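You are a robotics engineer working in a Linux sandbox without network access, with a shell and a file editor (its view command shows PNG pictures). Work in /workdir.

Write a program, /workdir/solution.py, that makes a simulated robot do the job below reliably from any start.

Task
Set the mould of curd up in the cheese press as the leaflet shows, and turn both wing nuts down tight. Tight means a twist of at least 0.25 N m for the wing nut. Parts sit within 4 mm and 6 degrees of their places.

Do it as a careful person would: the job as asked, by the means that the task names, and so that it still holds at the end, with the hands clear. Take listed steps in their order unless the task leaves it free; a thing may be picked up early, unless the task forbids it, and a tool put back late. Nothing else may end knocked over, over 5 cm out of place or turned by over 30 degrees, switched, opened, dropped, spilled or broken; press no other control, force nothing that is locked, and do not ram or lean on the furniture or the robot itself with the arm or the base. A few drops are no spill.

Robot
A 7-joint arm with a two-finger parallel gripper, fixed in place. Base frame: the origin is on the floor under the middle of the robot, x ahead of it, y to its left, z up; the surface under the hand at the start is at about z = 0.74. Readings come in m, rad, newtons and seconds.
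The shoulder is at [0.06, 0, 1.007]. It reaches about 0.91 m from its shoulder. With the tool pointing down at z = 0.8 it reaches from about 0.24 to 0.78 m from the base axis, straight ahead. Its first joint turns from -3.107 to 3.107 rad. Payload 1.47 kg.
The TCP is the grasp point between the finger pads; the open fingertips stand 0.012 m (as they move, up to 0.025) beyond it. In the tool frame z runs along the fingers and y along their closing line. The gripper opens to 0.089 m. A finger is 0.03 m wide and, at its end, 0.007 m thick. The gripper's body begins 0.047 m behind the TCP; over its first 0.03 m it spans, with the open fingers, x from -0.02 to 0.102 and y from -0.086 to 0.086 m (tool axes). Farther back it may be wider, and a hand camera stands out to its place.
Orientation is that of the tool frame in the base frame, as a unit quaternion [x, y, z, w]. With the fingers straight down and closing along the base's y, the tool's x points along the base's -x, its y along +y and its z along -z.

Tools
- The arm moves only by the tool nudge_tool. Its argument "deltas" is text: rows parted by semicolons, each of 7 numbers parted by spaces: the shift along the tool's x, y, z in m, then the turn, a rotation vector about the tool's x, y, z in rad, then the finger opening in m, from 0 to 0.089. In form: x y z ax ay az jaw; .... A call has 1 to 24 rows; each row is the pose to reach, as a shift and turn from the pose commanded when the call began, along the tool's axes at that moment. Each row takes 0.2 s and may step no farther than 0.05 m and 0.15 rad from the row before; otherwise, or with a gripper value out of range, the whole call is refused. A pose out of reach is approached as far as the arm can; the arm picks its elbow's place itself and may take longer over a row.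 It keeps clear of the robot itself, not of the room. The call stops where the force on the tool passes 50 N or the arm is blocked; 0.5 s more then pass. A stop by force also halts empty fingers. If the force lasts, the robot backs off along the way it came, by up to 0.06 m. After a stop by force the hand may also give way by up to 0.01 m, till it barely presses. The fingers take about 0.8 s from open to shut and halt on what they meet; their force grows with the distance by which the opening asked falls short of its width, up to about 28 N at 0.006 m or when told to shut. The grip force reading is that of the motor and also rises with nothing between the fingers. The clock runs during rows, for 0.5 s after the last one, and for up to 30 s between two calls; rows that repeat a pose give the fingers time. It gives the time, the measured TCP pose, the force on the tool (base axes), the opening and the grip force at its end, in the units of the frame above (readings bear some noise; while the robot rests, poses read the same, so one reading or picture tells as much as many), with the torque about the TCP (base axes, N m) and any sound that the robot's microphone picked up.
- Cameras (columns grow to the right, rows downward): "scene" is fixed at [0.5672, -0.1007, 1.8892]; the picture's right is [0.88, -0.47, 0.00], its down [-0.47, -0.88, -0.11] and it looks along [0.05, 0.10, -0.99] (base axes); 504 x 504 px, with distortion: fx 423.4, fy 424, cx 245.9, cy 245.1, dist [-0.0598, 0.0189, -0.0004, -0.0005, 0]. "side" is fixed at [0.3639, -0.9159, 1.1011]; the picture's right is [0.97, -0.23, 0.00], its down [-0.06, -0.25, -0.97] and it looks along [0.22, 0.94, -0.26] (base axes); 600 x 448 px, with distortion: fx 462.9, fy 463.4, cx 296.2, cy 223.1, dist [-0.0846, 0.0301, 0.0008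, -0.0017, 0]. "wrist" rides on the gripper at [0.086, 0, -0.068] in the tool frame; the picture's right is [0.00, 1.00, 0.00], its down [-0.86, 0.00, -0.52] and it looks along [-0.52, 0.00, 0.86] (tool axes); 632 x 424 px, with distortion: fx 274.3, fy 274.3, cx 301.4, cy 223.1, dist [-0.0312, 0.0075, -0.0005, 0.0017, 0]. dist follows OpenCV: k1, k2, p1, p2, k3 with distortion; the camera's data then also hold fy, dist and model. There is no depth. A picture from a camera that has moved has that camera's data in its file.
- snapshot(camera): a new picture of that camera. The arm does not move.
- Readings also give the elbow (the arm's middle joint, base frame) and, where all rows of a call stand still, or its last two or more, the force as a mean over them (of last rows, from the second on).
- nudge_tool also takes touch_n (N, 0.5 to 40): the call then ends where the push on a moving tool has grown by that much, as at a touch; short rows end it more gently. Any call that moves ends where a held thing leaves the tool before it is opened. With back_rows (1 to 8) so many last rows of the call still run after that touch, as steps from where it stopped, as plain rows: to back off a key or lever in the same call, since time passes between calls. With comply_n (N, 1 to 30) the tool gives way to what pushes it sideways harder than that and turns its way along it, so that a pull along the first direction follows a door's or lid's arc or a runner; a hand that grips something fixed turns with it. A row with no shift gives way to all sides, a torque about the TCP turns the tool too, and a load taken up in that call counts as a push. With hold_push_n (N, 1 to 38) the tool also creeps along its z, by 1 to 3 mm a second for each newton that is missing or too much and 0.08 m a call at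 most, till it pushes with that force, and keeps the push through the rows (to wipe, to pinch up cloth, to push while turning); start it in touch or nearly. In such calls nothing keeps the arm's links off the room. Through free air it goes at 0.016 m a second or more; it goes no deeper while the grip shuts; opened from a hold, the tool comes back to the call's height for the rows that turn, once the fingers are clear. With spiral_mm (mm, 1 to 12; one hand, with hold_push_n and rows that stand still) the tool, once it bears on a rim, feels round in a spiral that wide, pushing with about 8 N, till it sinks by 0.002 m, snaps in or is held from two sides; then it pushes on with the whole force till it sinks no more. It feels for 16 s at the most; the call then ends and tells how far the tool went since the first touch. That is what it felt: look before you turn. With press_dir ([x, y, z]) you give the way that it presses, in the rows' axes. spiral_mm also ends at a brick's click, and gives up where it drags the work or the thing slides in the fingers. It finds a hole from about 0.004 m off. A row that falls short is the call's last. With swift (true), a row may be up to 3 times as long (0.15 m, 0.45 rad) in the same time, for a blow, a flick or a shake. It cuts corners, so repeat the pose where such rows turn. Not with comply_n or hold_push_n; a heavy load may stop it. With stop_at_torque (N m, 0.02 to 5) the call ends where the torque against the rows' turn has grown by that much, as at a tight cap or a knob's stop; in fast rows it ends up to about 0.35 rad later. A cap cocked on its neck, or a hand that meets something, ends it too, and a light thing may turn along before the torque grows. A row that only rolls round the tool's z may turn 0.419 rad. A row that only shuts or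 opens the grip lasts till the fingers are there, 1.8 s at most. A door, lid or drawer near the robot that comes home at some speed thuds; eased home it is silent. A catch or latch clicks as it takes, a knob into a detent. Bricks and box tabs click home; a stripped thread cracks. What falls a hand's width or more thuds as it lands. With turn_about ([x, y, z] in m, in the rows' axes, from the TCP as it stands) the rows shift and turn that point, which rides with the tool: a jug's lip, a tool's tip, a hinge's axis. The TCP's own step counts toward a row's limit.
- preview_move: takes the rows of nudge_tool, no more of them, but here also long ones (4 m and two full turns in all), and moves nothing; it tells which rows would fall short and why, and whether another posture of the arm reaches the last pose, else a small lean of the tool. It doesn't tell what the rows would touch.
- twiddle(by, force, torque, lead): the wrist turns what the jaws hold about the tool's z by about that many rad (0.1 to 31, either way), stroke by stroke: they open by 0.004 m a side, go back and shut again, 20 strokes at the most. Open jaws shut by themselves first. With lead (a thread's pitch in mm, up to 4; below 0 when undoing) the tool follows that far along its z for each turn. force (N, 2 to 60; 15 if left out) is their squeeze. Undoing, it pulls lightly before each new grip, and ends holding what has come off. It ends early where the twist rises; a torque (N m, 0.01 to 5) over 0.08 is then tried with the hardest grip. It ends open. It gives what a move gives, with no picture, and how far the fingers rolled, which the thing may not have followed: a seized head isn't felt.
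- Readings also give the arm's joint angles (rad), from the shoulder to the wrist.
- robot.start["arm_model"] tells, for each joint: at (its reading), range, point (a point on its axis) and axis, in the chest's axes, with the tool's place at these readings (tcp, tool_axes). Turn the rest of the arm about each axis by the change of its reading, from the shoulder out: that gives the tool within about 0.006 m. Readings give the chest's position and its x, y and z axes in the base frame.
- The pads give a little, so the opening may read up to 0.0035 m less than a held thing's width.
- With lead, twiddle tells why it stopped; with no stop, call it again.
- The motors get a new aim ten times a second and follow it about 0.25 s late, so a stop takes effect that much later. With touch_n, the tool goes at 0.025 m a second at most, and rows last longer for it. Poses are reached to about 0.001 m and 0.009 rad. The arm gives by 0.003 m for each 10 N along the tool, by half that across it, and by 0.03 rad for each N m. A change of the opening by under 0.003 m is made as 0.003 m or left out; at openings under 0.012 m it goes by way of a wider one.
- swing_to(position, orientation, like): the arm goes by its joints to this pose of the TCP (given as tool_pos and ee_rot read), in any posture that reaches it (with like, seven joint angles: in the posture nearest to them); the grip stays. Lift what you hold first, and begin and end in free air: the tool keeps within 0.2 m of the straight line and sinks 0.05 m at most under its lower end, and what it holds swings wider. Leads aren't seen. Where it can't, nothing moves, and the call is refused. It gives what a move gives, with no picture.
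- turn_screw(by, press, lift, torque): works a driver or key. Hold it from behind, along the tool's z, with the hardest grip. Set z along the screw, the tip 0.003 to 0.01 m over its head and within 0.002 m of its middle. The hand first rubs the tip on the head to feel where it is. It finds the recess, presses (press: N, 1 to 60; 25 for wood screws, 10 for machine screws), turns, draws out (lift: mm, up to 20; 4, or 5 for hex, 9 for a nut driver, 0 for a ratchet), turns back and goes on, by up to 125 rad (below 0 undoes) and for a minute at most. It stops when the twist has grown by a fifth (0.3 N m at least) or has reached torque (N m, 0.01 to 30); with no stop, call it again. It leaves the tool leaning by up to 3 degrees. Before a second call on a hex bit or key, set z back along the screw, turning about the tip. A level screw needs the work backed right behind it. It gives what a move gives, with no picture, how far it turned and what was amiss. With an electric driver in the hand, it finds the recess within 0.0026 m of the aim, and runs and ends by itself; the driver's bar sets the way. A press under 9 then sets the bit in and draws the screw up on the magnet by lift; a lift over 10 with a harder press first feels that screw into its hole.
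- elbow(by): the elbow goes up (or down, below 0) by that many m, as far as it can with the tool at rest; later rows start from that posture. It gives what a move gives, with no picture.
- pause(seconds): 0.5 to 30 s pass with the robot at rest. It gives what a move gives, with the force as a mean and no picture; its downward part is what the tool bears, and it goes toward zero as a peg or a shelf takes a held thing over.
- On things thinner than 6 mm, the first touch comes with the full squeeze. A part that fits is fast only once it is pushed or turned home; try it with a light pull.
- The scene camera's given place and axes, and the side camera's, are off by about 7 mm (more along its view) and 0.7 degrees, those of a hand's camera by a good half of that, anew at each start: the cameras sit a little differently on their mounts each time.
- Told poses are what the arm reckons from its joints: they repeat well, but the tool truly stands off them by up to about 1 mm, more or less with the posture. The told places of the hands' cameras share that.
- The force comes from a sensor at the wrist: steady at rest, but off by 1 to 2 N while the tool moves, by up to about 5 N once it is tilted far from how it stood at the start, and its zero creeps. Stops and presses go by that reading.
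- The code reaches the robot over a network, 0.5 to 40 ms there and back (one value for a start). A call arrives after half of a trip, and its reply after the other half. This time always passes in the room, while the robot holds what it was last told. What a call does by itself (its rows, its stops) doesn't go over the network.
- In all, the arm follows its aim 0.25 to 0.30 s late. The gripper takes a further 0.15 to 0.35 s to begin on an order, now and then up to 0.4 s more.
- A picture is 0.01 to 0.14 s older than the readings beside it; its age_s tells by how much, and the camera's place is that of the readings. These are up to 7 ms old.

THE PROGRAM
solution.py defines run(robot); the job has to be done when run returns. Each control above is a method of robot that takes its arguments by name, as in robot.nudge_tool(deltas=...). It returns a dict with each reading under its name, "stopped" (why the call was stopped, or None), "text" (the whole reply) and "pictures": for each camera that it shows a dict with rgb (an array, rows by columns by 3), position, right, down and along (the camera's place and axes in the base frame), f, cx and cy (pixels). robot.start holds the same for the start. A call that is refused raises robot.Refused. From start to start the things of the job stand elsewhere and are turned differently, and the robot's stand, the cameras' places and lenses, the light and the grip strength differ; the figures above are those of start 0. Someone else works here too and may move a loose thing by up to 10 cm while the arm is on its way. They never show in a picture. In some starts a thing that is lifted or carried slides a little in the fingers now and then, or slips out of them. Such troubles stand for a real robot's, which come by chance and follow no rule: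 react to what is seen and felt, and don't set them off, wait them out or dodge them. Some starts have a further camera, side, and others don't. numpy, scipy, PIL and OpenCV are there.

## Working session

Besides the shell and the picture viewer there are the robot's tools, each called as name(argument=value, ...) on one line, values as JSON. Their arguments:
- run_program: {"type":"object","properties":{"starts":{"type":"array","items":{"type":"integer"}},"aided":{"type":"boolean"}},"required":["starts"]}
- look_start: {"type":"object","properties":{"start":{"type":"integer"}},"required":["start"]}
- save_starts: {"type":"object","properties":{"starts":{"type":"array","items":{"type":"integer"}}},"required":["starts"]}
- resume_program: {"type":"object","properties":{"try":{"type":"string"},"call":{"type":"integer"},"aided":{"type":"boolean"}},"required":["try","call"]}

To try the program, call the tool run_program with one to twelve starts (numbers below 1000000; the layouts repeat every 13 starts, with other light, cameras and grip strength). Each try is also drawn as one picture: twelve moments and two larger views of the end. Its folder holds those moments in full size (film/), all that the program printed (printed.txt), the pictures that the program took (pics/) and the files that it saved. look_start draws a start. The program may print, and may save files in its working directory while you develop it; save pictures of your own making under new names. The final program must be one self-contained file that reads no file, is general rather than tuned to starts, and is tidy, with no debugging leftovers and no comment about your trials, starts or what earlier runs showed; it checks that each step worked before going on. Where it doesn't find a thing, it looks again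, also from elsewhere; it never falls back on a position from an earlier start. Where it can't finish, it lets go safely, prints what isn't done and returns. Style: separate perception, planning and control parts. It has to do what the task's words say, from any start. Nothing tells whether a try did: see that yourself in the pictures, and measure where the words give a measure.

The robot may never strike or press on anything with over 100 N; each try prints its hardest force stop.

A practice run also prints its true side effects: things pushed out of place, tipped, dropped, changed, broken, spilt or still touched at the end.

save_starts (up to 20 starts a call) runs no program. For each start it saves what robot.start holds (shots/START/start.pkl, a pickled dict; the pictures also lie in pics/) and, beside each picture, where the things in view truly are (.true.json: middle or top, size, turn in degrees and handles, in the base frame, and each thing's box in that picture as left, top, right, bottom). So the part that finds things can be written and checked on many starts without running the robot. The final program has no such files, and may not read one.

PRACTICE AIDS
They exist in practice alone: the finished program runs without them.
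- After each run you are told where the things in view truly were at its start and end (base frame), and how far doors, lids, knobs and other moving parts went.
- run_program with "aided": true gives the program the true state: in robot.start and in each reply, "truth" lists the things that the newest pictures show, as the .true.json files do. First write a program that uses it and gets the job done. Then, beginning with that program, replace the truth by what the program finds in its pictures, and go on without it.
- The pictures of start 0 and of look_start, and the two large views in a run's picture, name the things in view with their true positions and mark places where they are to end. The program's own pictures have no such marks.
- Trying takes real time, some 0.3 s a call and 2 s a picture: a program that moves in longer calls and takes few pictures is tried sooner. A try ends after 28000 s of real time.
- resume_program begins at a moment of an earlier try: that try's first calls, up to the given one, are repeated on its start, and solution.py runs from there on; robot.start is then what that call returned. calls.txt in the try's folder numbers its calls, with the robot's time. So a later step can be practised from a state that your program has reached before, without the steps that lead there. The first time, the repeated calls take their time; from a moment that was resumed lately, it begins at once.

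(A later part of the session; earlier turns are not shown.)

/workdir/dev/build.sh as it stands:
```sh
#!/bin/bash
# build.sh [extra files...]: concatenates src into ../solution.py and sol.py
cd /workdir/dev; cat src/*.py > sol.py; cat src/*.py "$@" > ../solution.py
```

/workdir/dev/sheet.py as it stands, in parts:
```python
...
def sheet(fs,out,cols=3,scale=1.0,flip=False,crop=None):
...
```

```bash
cd /workdir/dev && cat show2.py; ls ../runs/023_start112/pics | head -70 | tr '\n' ' '; cat dbg.py; cat mkres.py
```

```text
# show2.py scale cols run:idx[b][@x0,y0,x1,y1] ...
from lib import *
sc=float(sys.argv[1]); ims=[]; C={}
for a in sys.argv[3:]:
    a,_,crop=a.partition('@'); run,i=a.split(':'); bare=i.endswith('b'); i=int(i.rstrip('b'))
    run=run.replace('s','_start'); R=C.setdefault(run,None) or rec(run); C[run]=R
    eye,pic,things,load=unpack(R[i])
    im=draw(eye,pic,[] if bare else things,sc)
    if load and not bare: draw(eye,pic,[load],sc,im,(0,255,0))
    if crop: x0,y0,x1,y1=[int(int(v)*sc) for v in crop.split(',')]; im=im[y0:y1,x0:x1].copy()
    cv2.putText(im,a,(5,18),0,0.6,(0,255,255),2); ims.append(im)
sheet(ims,'/workdir/view/a.png',cols=int(sys.argv[2]))
000_scene.json 000_scene.png 000_side.json 000_side.png 000_wrist.json 000_wrist.png 003_wrist.json 003_wrist.png 006_wrist.json 006_wrist.png 008_wrist.json 008_wrist.png 011_wrist.json 011_wrist.png 013_wrist.json 013_wrist.png 016_wrist.json 016_wrist.png 019_wrist.json 019_wrist.png 023_wrist.json 023_wrist.png 028_wrist.json 028_wrist.png 030_wrist.json 030_wrist.png 034_wrist.json 034_wrist.png 041_wrist.json 041_wrist.png 046_wrist.json 046_wrist.png 051_wrist.json 051_wrist.png 053_wrist.json 053_wrist.png 058_wrist.json 058_wrist.png 086_wrist.json 086_wrist.png 089_wrist.json 089_wrist.png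 091_wrist.json 091_wrist.png 093_wrist.json 093_wrist.png 097_wrist.json 097_wrist.png 1002_wrist.json 1002_wrist.png 1016_wrist.json 1016_wrist.png 1030_wrist.json 1030_wrist.png 1051_wrist.json 1051_wrist.png 1053_wrist.json 1053_wrist.png 1055_wrist.json 1055_wrist.png 1057_wrist.json 1057_wrist.png 1060_wrist.json 1060_wrist.png 1069_wrist.json 1069_wrist.png 106_wrist.json 106_wrist.png 1071_wrist.json 1071_wrist.png 

# ---------------- debugging hooks (dev only) ----------------
import pickle as _pk, time as _tm, traceback as _tb, os as _os
np.set_printoptions(precision=1, suppress=True, linewidth=200)
_LOG=[]; _PICS=[]; _S={'n':0,'truth':None,'t0':_tm.time(),'w':None,'v':0,'shares':[]}
def _log(*a):
    with open('log.txt','a') as f: f.write(f"[{_S['n']}] "+' '.join(str(x) for x in a)+'\n')
def _p(M): return f"{M[:3,3]*1e3} r{turn_of(M)/DEG}"
_TN={'cheese press base':'press','cheese mould':'mould','mould follower':'follower','press spring':'spring','thrust washer':'washer'}
def _terr(shape,P):
    T=[t for t in (_S['truth'] or []) if _TN.get(t['name'],t['name'])==shape.name and 'centre' in t]
    if not T: return ''
    c=apply(P,(shape.bounds.low+shape.bounds.high)/2)
    t=min(T,key=lambda t:length(c-t['centre']))
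    return f" err{(c-t['centre'])*1e3}"+(f" yaw {wrap(yaw_of(P)-t['yaw']*DEG,shape.period)/DEG:.1f}" if shape.period and 'yaw' in t else '')+(f" TILT {t['tilt']}" if t.get('tilt') else '')
class _Robot:
    def __init__(s,r): s._r=r; s.start=r.start; s.Refused=r.Refused
    def __getattr__(s,name):
        def f(**k):
            _S['n']+=1
            if _S['n']>_S.get('limit',1300): raise TimeoutError
            try: o=getattr(s._r,name)(**k)
            except s._r.Refused as e: _log('REFUSED',name,e,str(k)[:200]); raise
            if name=='snapshot':
                _S['truth']=o.get('truth'); w=_S['w'].hand
                d=dict(o['pictures'][k['camera']]); d['rgb']=cv2.imencode('.jpg',d['rgb'],[cv2.IMWRITE_JPEG_QUALITY,98,cv2.IMWRITE_JPEG_SAMPLING_FACTOR,cv2.IMWRITE_JPEG_SAMPLING_FACTOR_444])[1]
                _PICS.append(dict(n=_S['n'],data=d,tool=w.arm.tool,gap=w.arm.gap,truth=o.get('truth'),corr=w.scene.eye.correction,camera=k['camera'],
                    stack=[x.name for x in _tb.extract_stack()[-9:-2] if x.name!='f'],step=_S.get('step'),table=w.scene.table,seated=len(w.scene.seated),
                    things=[(t.shape.name,t.pose.copy(),t.fallen) for t in w.scene.things()],load=w.load and (w.load.shape.name,w.load.pose.copy())))
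                _log('pic',len(_PICS)-1,('LOAD'+_terr(w.load.shape,w.held().pose)) if w.load else '')
            else:
                _S['text']=o['text']; d=k.get('deltas','').split(';'); kk=' '.join(f'{a[:5]}={b:.2g}' for a,b in k.items() if a not in('deltas','position','orientation','like','press_dir'))
                snd=[l for l in o['text'].split('\n') if 'sound' in l.lower() or 'heard' in l.lower()]
                _log('   ',name[:5],len(d),kk,'->',np.array(o['tool_pos'])*1e3,'F',np.array(o['force']),'M',np.array(o['moment'])*100,'gap',round(o['finger_gap']*1e3,1),'t',round(o['clock']),
                     'J',np.array(o['joint angles']),('STOP '+o['stopped'][:60]) if o['stopped'] else '',*snd)
                if 'spiral_mm' in k or _S['v']: _log('      TEXT',o['text'][:_S['v'] or 200].replace('\n',' | '))
            return o
        return f
def _wrap(cls,name,after=None,before=None):
    if not hasattr(cls,name): return
    g=getattr(cls,name)
    def f(self,*a,**k):
        b=before(self,*a,**k) if before else None
        t=_tm.process_time(); r=g(self,*a,**k)
        if after:
            try: after(self,r,b,_tm.process_time()-t,*a,**k)
            except Exception as e: _log('hook',name,repr(e))
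        return r
    setattr(cls,name,f)
def _sh(n): return ' '.join(f'{x:.2f}' for x in _S['shares'][-n:])
def _share(s,r,b,t,*a,**k): _S['shares']=_S['shares'][-20:]+[r.share]
_wrap(Job,'__init__',before=lambda s,r:_S.update(w=s))
_wrap(Eye,'measure',after=_share); _wrap(Eye,'in_hand',after=_share)
_wrap(Eye,'calibrate',after=lambda s,r,b,t,*a:_log('calibrate',_p(s.correction),round(r.share,2),_terr(PRESS,r.pose)))
_wrap(Scene,'follow_slide',before=lambda s,l,p:l.pose.copy(),after=lambda s,r,b,t,l,p:_log('SLID' if (l.pose!=b).any() else 'in_hand',l.shape.name,(l.pose-b)[:3,3]*1e3,turn_of(l.pose@inverse(b))/DEG,_sh(5),_terr(l.shape,p.tool@l.pose)))
_wrap(Scene,'follow_turn',before=lambda s,l,p:l.pose.copy(),after=lambda s,r,b,t,l,p:_log('turn',r is not None and _terr(l.shape,pose(r))[:20],round(wrap(yaw_of(l.pose)-yaw_of(b),np.pi)/DEG),round(max(_S['shares'][-16:]),2),_terr(l.shape,l.pose)))
_wrap(Scene,'discover',after=lambda s,r,b,t,shape,*a,**k:_log('discover',shape.name,[f'{x.place*1e3}{_terr(shape,x.pose)}' for x in s.stock(shape)],f'{t:.1f}s'))
_wrap(Scene,'confirm',before=lambda s,th,*a,**k:th.pose.copy(),after=lambda s,r,b,t,th,*a,**k:(len(a)<2 or not r) and _log('confirm' if r else 'UNSEEN',th.shape.name,_sh(2),'d',(th.pose-b)[:3,3]*1e3,_terr(th.shape,th.pose)))
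for _n in('confirm_press','follow_press'): _wrap(Scene,_n,before=lambda s,*a:s.press.pose.copy(),after=lambda s,r,b,t,*a,n=_n:_log(n if r else n.upper(),_sh(2),'d',(s.press.pose-b)[:3,3]*1e3,f'{wrap(yaw_of(s.press.pose)-yaw_of(b))/DEG:.2f}',_terr(PRESS,s.press.pose)))
_wrap(Scene,'refresh',before=lambda s,*a,**k:{t:t.place.copy() for t in s.loose},after=lambda s,r,b,t,*a,**k:[_log('MOVED',x.shape.name,(x.place-b[x])*1e3,_terr(x.shape,x.pose)) for x in s.loose if x in b and length(x.place-b[x])>0.006])
_wrap(Scene,'suspects',after=lambda s,r,b,t,shape,*a:_log('SUSPECTS',[(x*1e3).round() for x in r[:3]],'true',[(x['centre'],x.get('tilt')) for x in _S['truth'] or [] if _TN.get(x['name'],x['name'])==shape.name],f'{t:.0f}s'))
_wrap(Scene,'examine',after=lambda s,r,b,t,shape,*a:_log('EXAMINE pic',len(_PICS)-1,r and f'fallen {r.fallen} lean {r.lean/DEG:.0f} {r.middle*1e3}'+_terr(shape,r.pose),_sh(3),f'{t:.0f}s'))
def _att(s,tool): return f"tilt {np.arcsin(tool[2,0])/DEG:.0f} roll {s.reach.attitude(tool)[1]:.1f} bend {s.reach.bend(tool):.1f} spare {s.reach.spare(tool)*1e3:.0f}"
_wrap(Planner,'grasp',after=lambda s,r,b,t,th,*a:_log('grasp',th.shape.name,r and _att(s,r.tool),f'{t:.1f}s'))
_wrap(Planner,'pinch',after=lambda s,r,b,t,th,*a:_log('PINCH',th.shape.name,r and (_att(s,r.tool),r.width,np.round(s._put_down(th.shape,r.hold),2).tolist(),apply(r.hold,th.shape.middle)*1e3),f'{t:.1f}s'))
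_wrap(Planner,'aside',after=lambda s,r,b,t,l,*a:_log('ASIDE',r is not None and (_att(s,r),r[:3,3]*1e3,round(Thing(l.shape,r@l.pose).lean/DEG)),f'{t:.1f}s'))
_wrap(Pilot,'path',after=lambda s,r,b,t,st,en,gap,load=None:_log('path',r and (len(r),round(max(x[2,3] for x in r),3)),f'{t:.1f}s'))
_wrap(Tightener,'_stroke',after=lambda s,r,b,t,st,*a:_log('stroke',st.at[0],'twist',round(s.twists[st],2),'z',round((st.part.place[2]+0.0135)*1e3,1),(s.axes[st]-apply(s.scene.press.pose,(*st.at,0))[:2])*1e3))
_wrap(Scout,'find',before=lambda s,shape:_log('FIND',shape.name,s.scene.last_seen.get(shape,np.zeros(3))*1e3))
_wrap(Scout,'check_seat',after=lambda s,r,b,t,st,*a:_log('CHECK_SEAT',st.shape.name,bool(st.part)))
_wrap(Hand,'unwind',after=lambda s,r,b,t,*a:r and _log('UNWOUND',s.arm.joints))
def _state(j):
    w=j.hand
    return dict(n=_S['n'],corr=w.scene.eye.correction,table=w.scene.table,press=w.scene.press.pose,loose=[(t.shape.name,t.pose,t.fallen) for t in w.scene.loose],
                parts=[x.part and x.part.pose for x in j.steps],opening=w.arm.opening,footing=list(w.scene.footing),last={k.name:v for k,v in w.scene.last_seen.items()})
_STATES=[]
def _begin(s,*a):
    j=_S['w']; _S['step']=(j.open_steps() or j.steps[-1:])[0].shape.name
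    _log('=====',_S['step'] if s is j else 'tighten',round(_tm.time()-_S['t0'])); _STATES.append(_state(j))
_wrap(Job,'advance',before=_begin); _wrap(Tightener,'tighten',before=_begin)
_wrap(Fitter,'seat',after=lambda s,r,b,t,st:_log('seated',st.shape.name,_p(inverse(s.scene.press.pose)@st.part.pose)))
_SH={s.name:s for s in (PRESS,LEAFLET,BOARD,PEG,CUP,TRAY,MOULD,FOLLOWER,BLOCK,BAR,SPRING,WASHER,NUT)}
def _restore(robot,path,n):
    st=_pk.loads(path)
    j=Job(robot); w=j.hand; w.scene.eye.correction=st['corr']; w.scene.table=st['table']; w.scene.press=Thing(PRESS,st['press']); w.arm.opening=st['opening']
    w.scene.loose=[Thing(_SH[a],*b) for a,*b in st['loose']]; w.scene.footing=st['footing']; _S['n']=n; w.scene.last_seen={_SH[k]:v for k,v in st['last'].items()}
    for x,p in zip(j.steps,st['parts']):
        if p is not None: x.part=Thing(x.shape,p); w.scene.seated.append(x.part)
    return j
_mi=Mishap.__init__
Mishap.__init__=lambda s,*a:(_log('MISHAP',*a,_S.get('text','')[:150].replace('\n','|') if 'short' in a[0] else ''),_mi(s,*a))[1]
_wrap(Job,'give_up',before=lambda s,r:_log('GIVE_UP',_tb.format_exc()[-900:]))
Failure.__init__=lambda s,*a:(_log('FAILURE',*a),_mi(s,*a))[1]
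_run=run
def run(robot):
    try: _run(_Robot(robot))
    except Exception as e: _log(_tb.format_exc()); print('EXC',repr(e))
    finally:
        _log('cpu',round(_tm.process_time()),'real',round(_tm.time()-_S['t0'])); _pk.dump((_PICS,_STATES),open('rec.pkl','wb'))
# mkres.py run call script : builds a solution that resumes at a saved state
import pickle,sys,subprocess
run,n,script=sys.argv[1],int(sys.argv[2]),sys.argv[3]
import os
p=f'/workdir/runs/{run}/rec.pkl'
st=[x for x in pickle.load(open(p if os.path.exists(p) else f'data/{run}/rec.pkl','rb'))[1] if x['n']==n][-1]
open('/tmp/res.py','w').write(f"\n_ST={pickle.dumps(st)!r}\ndef _run(robot):\n    w=_restore(robot,_ST,{n}); go_on(w,robot)\n"+open(script).read())
subprocess.run(['./build.sh','dbg.py','/tmp/res.py'])
```

```bash
cd /workdir/dev && sed -n 130,314p src/20_models.py
```

```text
    rods = [Tube(ROD_RADIUS, (PLATE_TOP, ROD_TOP), at=(at, 0)) for at in both(ROD_X)]
    slabs = [Box(*plate, (0, RECESS_FLOOR)), Box(plate[0], (RECESS_Y + 0.022, plate[1][1]), (0, PLATE_TOP)),
             Box(plate[0], (plate[1][0], RECESS_Y - 0.022), (0, PLATE_TOP)),
             *(Box((np.sign(end) * 0.022, end), plate[1], (0, PLATE_TOP)) for end in plate[0])]
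    return Shape(
        "press", [*slabs, Box(both(x), both(y), (PLATE_TOP, PLINTH_TOP)), *rods],
        outline=[rectangle(*plate, PLATE_TOP, WOOD),
                 ring(0.0235, PLATE_TOP, WOOD, (0, RECESS_Y), hole=True),
                 border([(x, -y), (x, y), (-x, y), (-x, -y)], PLINTH_RIM, WOOD)],
        details=[rectangle(*plate, 0, WOOD), *(ring(0.0041, ROD_TOP, ANY, rod.at) for rod in rods)],
        sides=[partial(flanks, Tube(0.0046, (0.19, ROD_TOP - 2 * MM), at=rod.at), ANY) for rod in rods],
        period=2 * np.pi)


def _leaflet():
    half, depth, top = 0.21, 0.14, 0.265
    steps = [Box(both(half), (depth * k / 10, depth * (k + 1) / 10), (top * k / 10, top * (k + 1) / 10))
             for k in range(10)]
    slopes = [line((x, 0, 0), (x, depth / 2, top / 2), (np.sign(x), 0, 0), PALE) for x in both(half)]
    foot = border([(-half, 0), (half, 0)], MM, PALE)
    return Shape("leaflet", steps, outline=[foot, *slopes], period=2 * np.pi)


def _board():
    face, top = (both(0.115), both(0.045)), 0.008
    return Shape("peg board", [Box(*face, (0, top))], outline=[rectangle(*face, top, WOOD)],
                 period=np.pi)


def _cup():
    wall = Tube(0.0222, (0, 0.033), 0.0205)
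    return Shape("whey cup", [wall, Tube(0.0205, (0, 0.002))], outline=[ring(0.0205, 0.033, NOT_BLUE)],
                 details=[ring(0.022, 0.001, ANY)], sides=[partial(flanks, wall, ANY)])


def _fallen_cup():
    return Shape("whey cup", CUP.solids, CUP.outline, [*CUP.details, ring(0.0222, 0.033, ANY)], CUP.sides,
                 rests=[(30, 0), (90, 0), (180, 0)])


def _tray():
    x, y, top, spout, lip = 0.056, 0.052, 0.0176, 0.012, -0.078
    corners = [(spout, lip), (spout, -y), (x, -y), (x, y), (-x, y), (-x, -y), (-spout, -y),
               (-spout, lip)]
    walls = [Box((side * x, side * (x - 3 * MM)), both(y), (0, top)) for side in (-1, 1)]
    walls += [Box(both(x), (side * y, side * (y - 3 * MM)), (0, top)) for side in (-1, 1)]
    return Shape("whey tray", [Box(both(x), both(y), (0, TRAY_FLOOR)), *walls,
                               Box(both(spout), (lip, -y), (0, top))],
                 outline=[border(corners, top, PALE)], period=2 * np.pi,
                 rests=[(15, 0), (-15, 0), (0, 15), (0, -15)])


def _mould():
    wall = Tube(0.041, (0, 0.072), 0.0385)
    return Shape("mould", [wall, Tube(0.0385, (0, CURD_TOP - MM))], outline=[ring(0.0411, 0.072, PALE)],
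                 details=[ring(0.0379, CURD_TOP, ANY), ring(0.0408, 0.002, ANY)],
                 sides=[partial(flanks, wall, ANY)], rests=[(18, 0), (90, 0)])


def _follower():
    disc, knob = Tube(0.037, (0.002, FOLLOWER_DISC)), Tube(0.009, (FOLLOWER_DISC, 0.033))
    return Shape("follower", [Tube(0.035, (0, 0.002)), disc, knob, Tube(0.007, (0.033, 0.036))],
                 outline=[ring(0.0368, FOLLOWER_DISC, GREEN)],
                 details=[ring(0.0069, 0.036, ANY), ring(0.0368, 0.002, GREEN)],
                 sides=[partial(flanks, knob, ANY)], rests=[(20, 0), (50, 0), (140, 0)])


def _block():
    wall = Tube(0.025, (0, 0.048), 0.0115)
    return Shape("pusher block", [wall],
                 outline=[ring(0.025, 0.048, WOOD), ring(0.0095, 0.046, WOOD, hole=True)],
                 details=[ring(0.025, 0, WOOD)], sides=[partial(flanks, wall, WOOD)],
                 rests=[(25, 0), (90, 0)], reversible=True)


def _bar():
    face, top = (both(0.102), both(0.017)), 0.016
    holes = [ring(0.0058, top, WOOD, (x, 0), hole=True) for x in both(ROD_X)]
    return Shape("press bar", [Box(*face, (0, top))], outline=[rectangle(*face, top, WOOD), *holes],
                 details=[rectangle(*face, 0, WOOD)], period=np.pi, rests=[(0, 10), (0, 25), (90, 0)],
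                 reversible=True)


def _spring():
    wall = Tube(0.0112, (0, 0.037), 0.0084)
    return Shape("spring", [wall, Tube(0.0097, (0.039, 0.04), 0.009)],
                 outline=[ring(0.0104, 0.0384, WHITE), ring(0.0084, 0.0384, WHITE, hole=True)],
                 sides=[partial(flanks, wall, ANY)], reversible=True)


def _fallen_spring():
    heights = [0.0017, *np.linspace(0.0051, 0.0349, 7), 0.0383]
    return Shape("spring", [Tube(0.0112, (0, 0.04))], details=[coil(0.0105, heights, 0.0025, WHITE)],
                 sides=[partial(flanks, Tube(0.0103, (0.002, 0.038)), ANY)], rests=[(50, 0), (90, 0)])


def _washer():
    return Shape("washer", [Tube(0.015, (0, 0.008), 0.0068)],
                 outline=[ring(0.0151, 0.008, WHITE), ring(0.0053, 0.007, WHITE, hole=True)],
                 details=[ring(0.015, 0, ANY)], rests=[(20, 0), (55, 0), (90, 0)], reversible=True)


def _nut():
    hub, half = Tube(0.0105, (0, 0.0147), 0.0055), WING_HALF
    corners = [(0.0105, 0.0147), (0.0173, 0.026), (0.0235, 0.026), (0.026, 0.022)]
    rise, crest, fall = ([line((end * a[0], side * half, a[1]), (end * b[0], side * half, b[1]),
                               (0, side, 0), tint) for end, side in product((-1, 1), (-1, 1))]
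                         for a, b, tint in zip(corners, corners[1:], (ANY, BRASS, ANY)))
    wings = [Box((end * near, end * far), both(half), z) for end in (-1, 1)
             for near, far, z in [(0.0105, 0.0173, (0.006, 0.0147)), (0.0173, 0.0235, (0.013, 0.025)),
                                  (0.0235, 0.025, (0.016, 0.022))]]
    return Shape("wing nut", [hub, *wings],
                 outline=[ring(0.0105, 0.0147, BRASS), ring(0.0055, 0.0147, WOOD, hole=True), *crest],
                 details=rise + fall, sides=[partial(flanks, hub, ANY)], period=np.pi)


def _fallen_nut():
    wing = [(0.0105, 0.0163), (0.0182, 0.0265), (0.0247, 0.0258), (0.0259, 0.0164), (0.0198, 0.006),
            (0.0105, 0.003)]
    wings = wing, [(-x, z) for x, z in reversed(wing)]
    return Shape("wing nut", NUT.solids, details=[ring(0.0105, z, ANY) for z in (0, 0.015)],
                 sides=[partial(plate_rim, corners, WING_HALF, BRASS) for corners in wings],
                 period=np.pi, rests=[(35, 0), (90, 0), (125, 0), (180, 0)])


PRESS, LEAFLET, BOARD = _press(), _leaflet(), _board()
PEG = Shape("peg", [Tube(0.006, (0, 0.016))])       # each spring is stored on one
CUP, TRAY, MOULD, FOLLOWER, BLOCK = _cup(), _tray(), _mould(), _follower(), _block()
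BAR, SPRING, WASHER, NUT = _bar(), _spring(), _washer(), _nut()
FALLEN = {CUP: _fallen_cup(), SPRING: _fallen_spring(), NUT: _fallen_nut()}     # they show other edges then


WIDE_OPEN, PAD_HALF = 0.089, 0.016


def finger_swing(gap):
    """How far out and how far forward a finger's outer joint stands at this opening."""
    out = gap / 2 - 0.009
    return out + 0.035, np.sqrt(0.055 ** 2 - out ** 2) - 0.091


def finger_reach(gap):
    """How far the fingertips stand beyond the TCP."""
    return finger_swing(gap)[1] + 0.061


PALM = [Box(both(0.023), both(0.053), (-0.075, -0.047)),
        Box(both(0.031), both(0.053), (-0.11, -0.075)),
        Box(both(0.038), both(0.051), (-0.18, -0.11)),
        Box((-0.059, -0.03), both(0.017), (-0.127, -0.082))]
CAMERA = [Box((0.078, 0.113), both(0.014), (-0.1, -0.062)),
          Box((0.03, 0.085), both(0.006), (-0.135, -0.092))]


@lru_cache(maxsize=None)
def _hand_shapes(millimetres):
    half = millimetres * MM / 2
    out, forward = finger_swing(2 * half)
    tip = finger_reach(2 * half)
    fingers, rims = [], []
    for side in (-1, 1):
        pad, back, shank = side * (half + np.array([-0.0005, 0.007, 0.0081]))
        end = tip - 0.0021
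        rims += [line((-0.0131, pad, end - 0.03), (-0.0131, pad, end - 0.003), (-1, 0, 0), DARK),
                 line((-0.012, pad, end), (0.012, pad, end), UP, DARK),
                 line((0.016, back, end - 0.013), (0.016, back, end - MM), (0, side, 0), DARK),
                 line((0.016, shank, end - 0.033), (0.016, shank, end - 0.02), (0, side, 0), DARK)]
        fingers += [
            Box(both(0.016), (side * half, side * (half + 0.007)), (tip - 0.015, tip)),
            Box(both(0.016), (side * half, side * (half + 0.013)), (tip - 0.058, tip - 0.015)),
            Box(both(0.016), (side * half, side * out), (forward, tip - 0.04)),
            Box(both(0.007), (side * 0.04, side * (out + 0.022)), (forward - 0.03, forward + 0.008))]
    return Shape("fingers", fingers + PALM[:1], details=rims), Shape("hand", fingers + PALM + CAMERA)


def finger_shape(gap):
    """The fingers and their knuckles, in the tool's frame."""
    return _hand_shapes(round(gap / MM))[0]


def hand_shape(gap):
    """The fingers with the palm and the camera, in the tool's frame."""
    return _hand_shapes(round(gap / MM))[1]
```

```bash
cd /workdir/dev && ls ../runs/023_start112/pics | grep wrist.png | sort -n | head -45 | tr '\n' ' '; cat > raw.py <<'EOF'
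# raw.py scale cols run idx... : the program's own pictures, by their order
import sys,glob,cv2,numpy as np
from lib import sheet
sc=float(sys.argv[1]); run=sys.argv[3].replace('s','_start')
fs=sorted(glob.glob(f'/workdir/runs/{run}/pics/*_wrist.png'),key=lambda f:int(f.split('/')[-1].split('_')[0]))[1:]
ims=[]
for a in sys.argv[4:]:
    i,_,crop=a.partition('@'); im=cv2.imread(fs[int(i)])
    if crop: x0,y0,x1,y1=map(int,crop.split(',')); im=im[y0:y1,x0:x1]
    im=cv2.resize(im,None,fx=sc,fy=sc,interpolation=cv2.INTER_CUBIC); cv2.putText(im,i+' '+fs[int(i)].split('/')[-1][:4],(5,18),0,0.6,(0,255,255),2); ims.append(im)
sheet(ims,'/workdir/view/a.png',cols=int(sys.argv[2]))
EOF
grep snapshot ../runs/023_start112/calls.txt | head -40 | awk '{printf "%d:%s ", NR-1,$1}'; python raw.py 1 3 023s112 13 14 15 16 21 22 23 24 25; sed -n 100,130p src/20_models.py
```

```text
000_wrist.png 003_wrist.png 006_wrist.png 008_wrist.png 011_wrist.png 013_wrist.png 016_wrist.png 019_wrist.png 023_wrist.png 028_wrist.png 030_wrist.png 034_wrist.png 041_wrist.png 046_wrist.png 051_wrist.png 053_wrist.png 058_wrist.png 086_wrist.png 089_wrist.png 091_wrist.png 093_wrist.png 097_wrist.png 106_wrist.png 108_wrist.png 113_wrist.png 122_wrist.png 125_wrist.png 132_wrist.png 134_wrist.png 139_wrist.png 149_wrist.png 155_wrist.png 164_wrist.png 166_wrist.png 171_wrist.png 182_wrist.png 187_wrist.png 193_wrist.png 195_wrist.png 200_wrist.png 211_wrist.png 215_wrist.png 224_wrist.png 226_wrist.png 234_wrist.png 0:3 1:5 2:7 3:9 4:11 5:13 6:15 7:18 8:22 9:24 10:27 11:33 12:37 13:41 14:43 15:47 16:68 17:70 18:72 19:74 20:77 21:86 22:88 23:92 24:100 25:103 26:109 27:111 28:115 29:124 30:129 31:138 32:140 33:144 34:155 35:159 36:165 37:167 38:171 39:182     def edges(self, eye):
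        return np.vstack([*self.outline, *self.details, *(side(eye) for side in self.sides)])

    def distance(self, points):
        return np.min([solid.distance(points) for solid in self.solids], axis=0)

    def lean(self, cosine):
        """How far it is from upright, given the upward part of its z axis."""
        return np.arccos(np.clip(np.abs(cosine) if self.reversible else cosine, -1, 1))

    def hides(self, points, eye):
        if not self.bounds.crossed(points, eye).any():
            return np.zeros(len(points), bool)
        return sum(solid.crossed(points, eye) for solid in self.solids) > 1.2 * MM


# The press has its origin on the table midway between its rods, x along their line and
# y toward its back.
ROD_X, ROD_RADIUS, ROD_TOP = 0.082, 0.005, 0.247
PLATE_TOP, RECESS_Y, RECESS_FLOOR = 0.0215, -0.088, 0.0155
PLINTH_TOP, PLINTH_RIM = 0.052, 0.056
TRAY_FLOOR = 0.004
CURD_TOP = 0.042
FOLLOWER_DISC = 0.012
WING_HALF = 0.00225


def _press():
    plate = both(0.108), (-0.122, 0.062)
    x, y = 0.0635, 0.0595
    rods = [Tube(ROD_RADIUS, (PLATE_TOP, ROD_TOP), at=(at, 0)) for at in both(ROD_X)]
```

View /workdir/view/a.png

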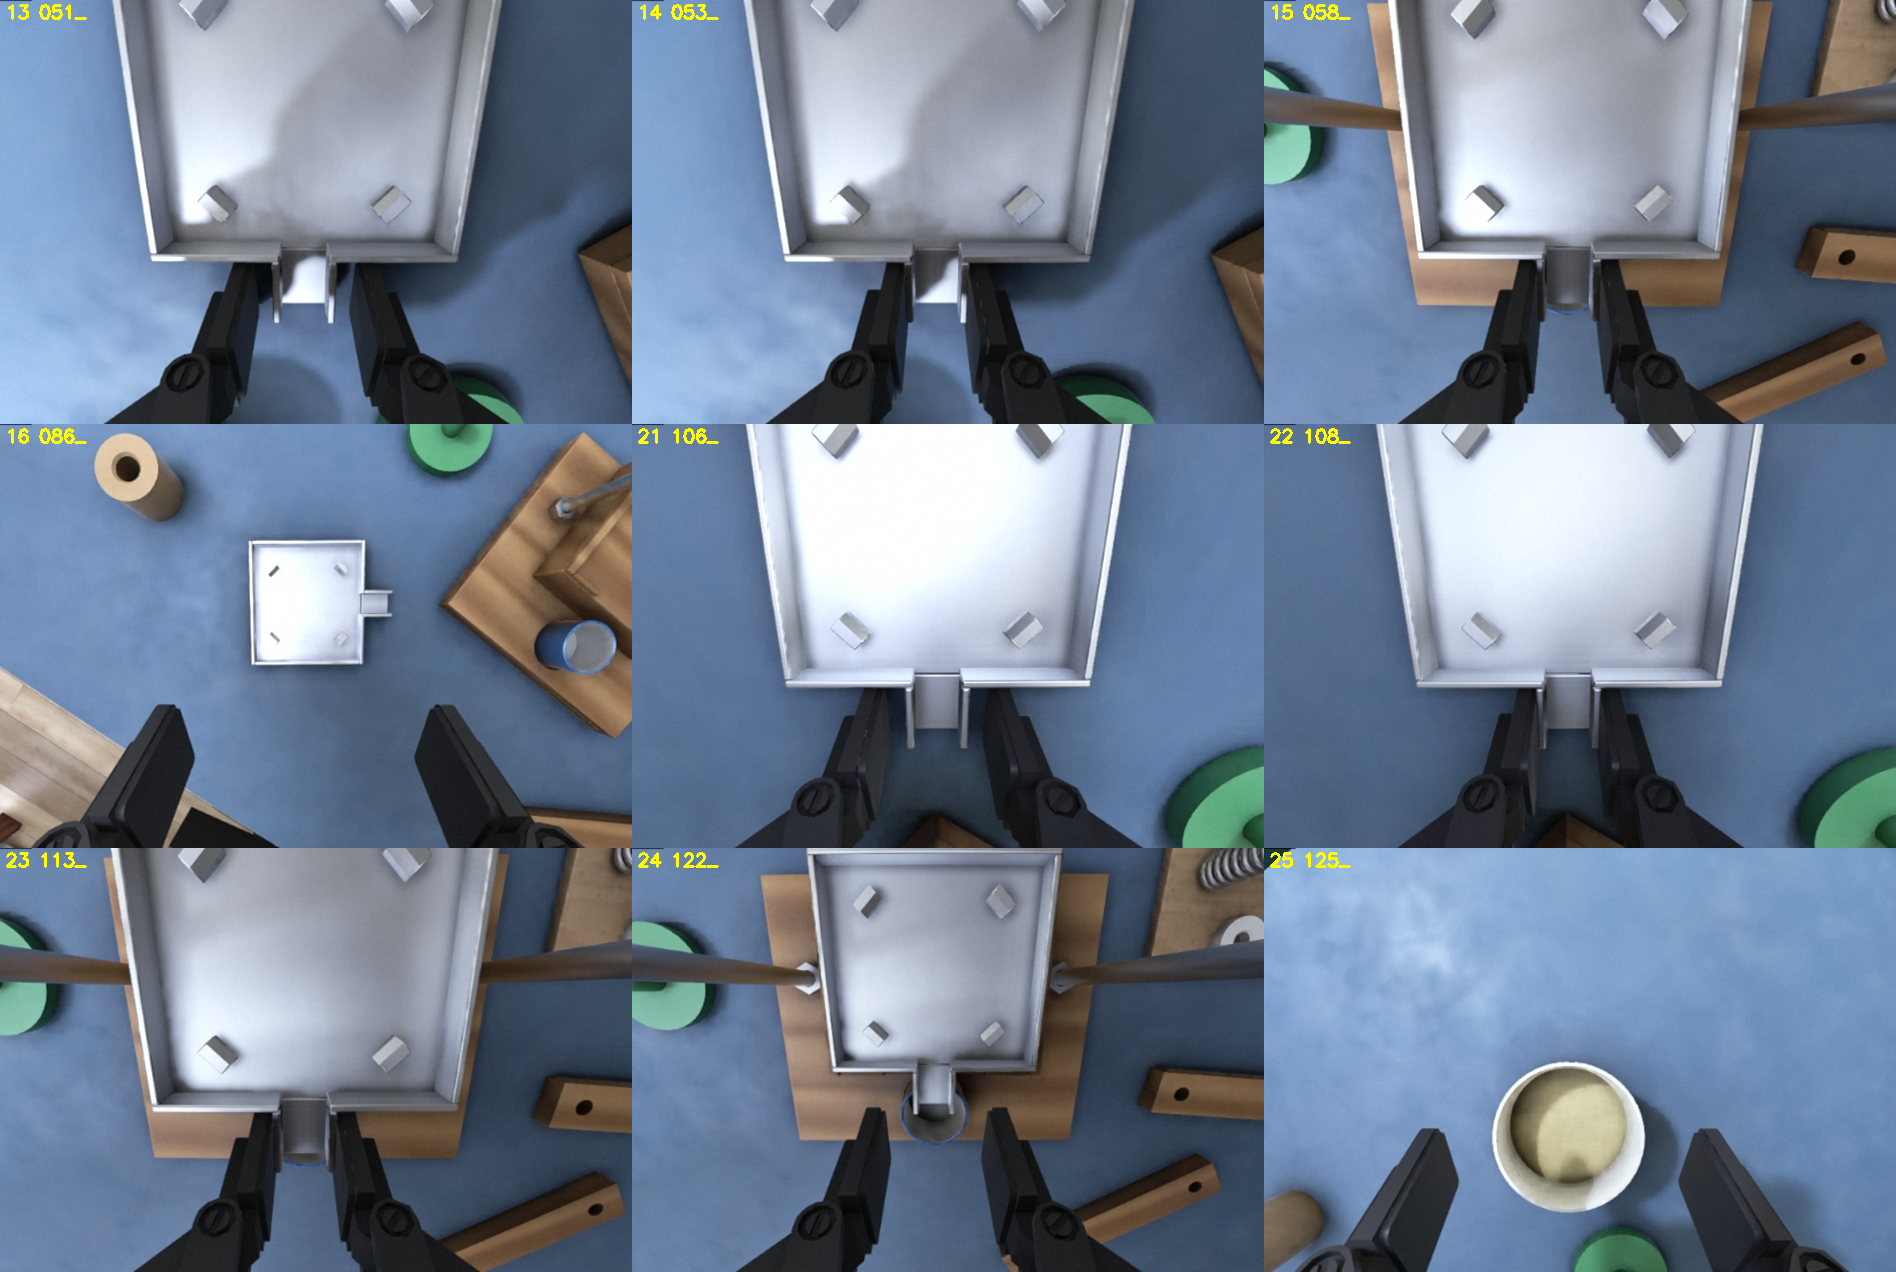

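```bash
cd /workdir/dev && echo "_S['limit']=215" > /tmp/lim.py && ./build.sh dbg.py /tmp/lim.py
```

```text
(no output)
```

run_program(starts=[112], aided=true)

```text
start 112: the program ran to its end; ended at 357 s after 215 calls; force stops 0; side effects: none; picture: runs/024_start112/film.png
truly, at the start (base frame, m): cheese press base middle [0.591, -0.042, 0.864], turned -101.0 degrees; whey cup middle [0.428, 0.111, 0.757], turned -70.0 degrees; whey tray middle [0.814, 0.101, 0.749], turned -135.0 degrees; cheese mould middle [0.72, 0.27, 0.776], turned -95.0 degrees; mould follower middle [0.659, 0.15, 0.758], turned -98.0 degrees; pusher block middle [0.494, 0.368, 0.764], turned -129.0 degrees; press bar middle [0.377, -0.165, 0.748], turned -70.0 degrees; press spring middle [0.651, -0.241, 0.768], turned -101.0 degrees; thrust washer middle [0.605, -0.258, 0.752], turned -101.0 degrees; press bar middle [0.477, -0.302, 0.748], turned -105.0 degrees; press spring middle [0.641, -0.295, 0.768], turned -101.0 degrees; thrust washer middle [0.594, -0.317, 0.752], turned -101.0 degrees; wing nut middle [0.628, -0.38, 0.761], turned -101.0 degrees; wing nut middle [0.577, -0.405, 0.761], turned -101.0 degrees; peg board middle [0.617, -0.321, 0.752], turned -101.0 degrees
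truly, at the end (base frame, m): cheese press base middle [0.591, -0.042, 0.864], turned -101.0 degrees; whey cup middle [0.535, -0.03, 0.772], turned -96.0 degrees; whey tray middle [0.608, -0.045, 0.801], turned -101.0 degrees; cheese mould middle [0.621, -0.047, 0.832], turned -151.0 degrees; mould follower middle [0.621, -0.047, 0.856], turned -123.0 degrees; pusher block middle [0.621, -0.048, 0.874], turned -125.0 degrees; press bar middle [0.621, -0.047, 0.906], turned 79.0 degrees; press spring middle [0.636, 0.034, 0.934], turned -97.0 degrees; thrust washer middle [0.605, -0.258, 0.752], turned -101.0 degrees; press bar middle [0.477, -0.302, 0.748], turned -105.0 degrees; press spring middle [0.605, -0.128, 0.934], turned -83.0 degrees; thrust washer middle [0.594, -0.317, 0.752], turned -101.0 degrees; wing nut middle [0.628, -0.38, 0.761], turned -101.0 degrees; wing nut middle [0.577, -0.405, 0.761], turned -101.0 degrees; peg board middle [0.617, -0.321, 0.752], turned -101.0 degrees; leaflet middle [0.82, -0.376, 0.873], turned -95.0 degrees
EXC TimeoutError()
```

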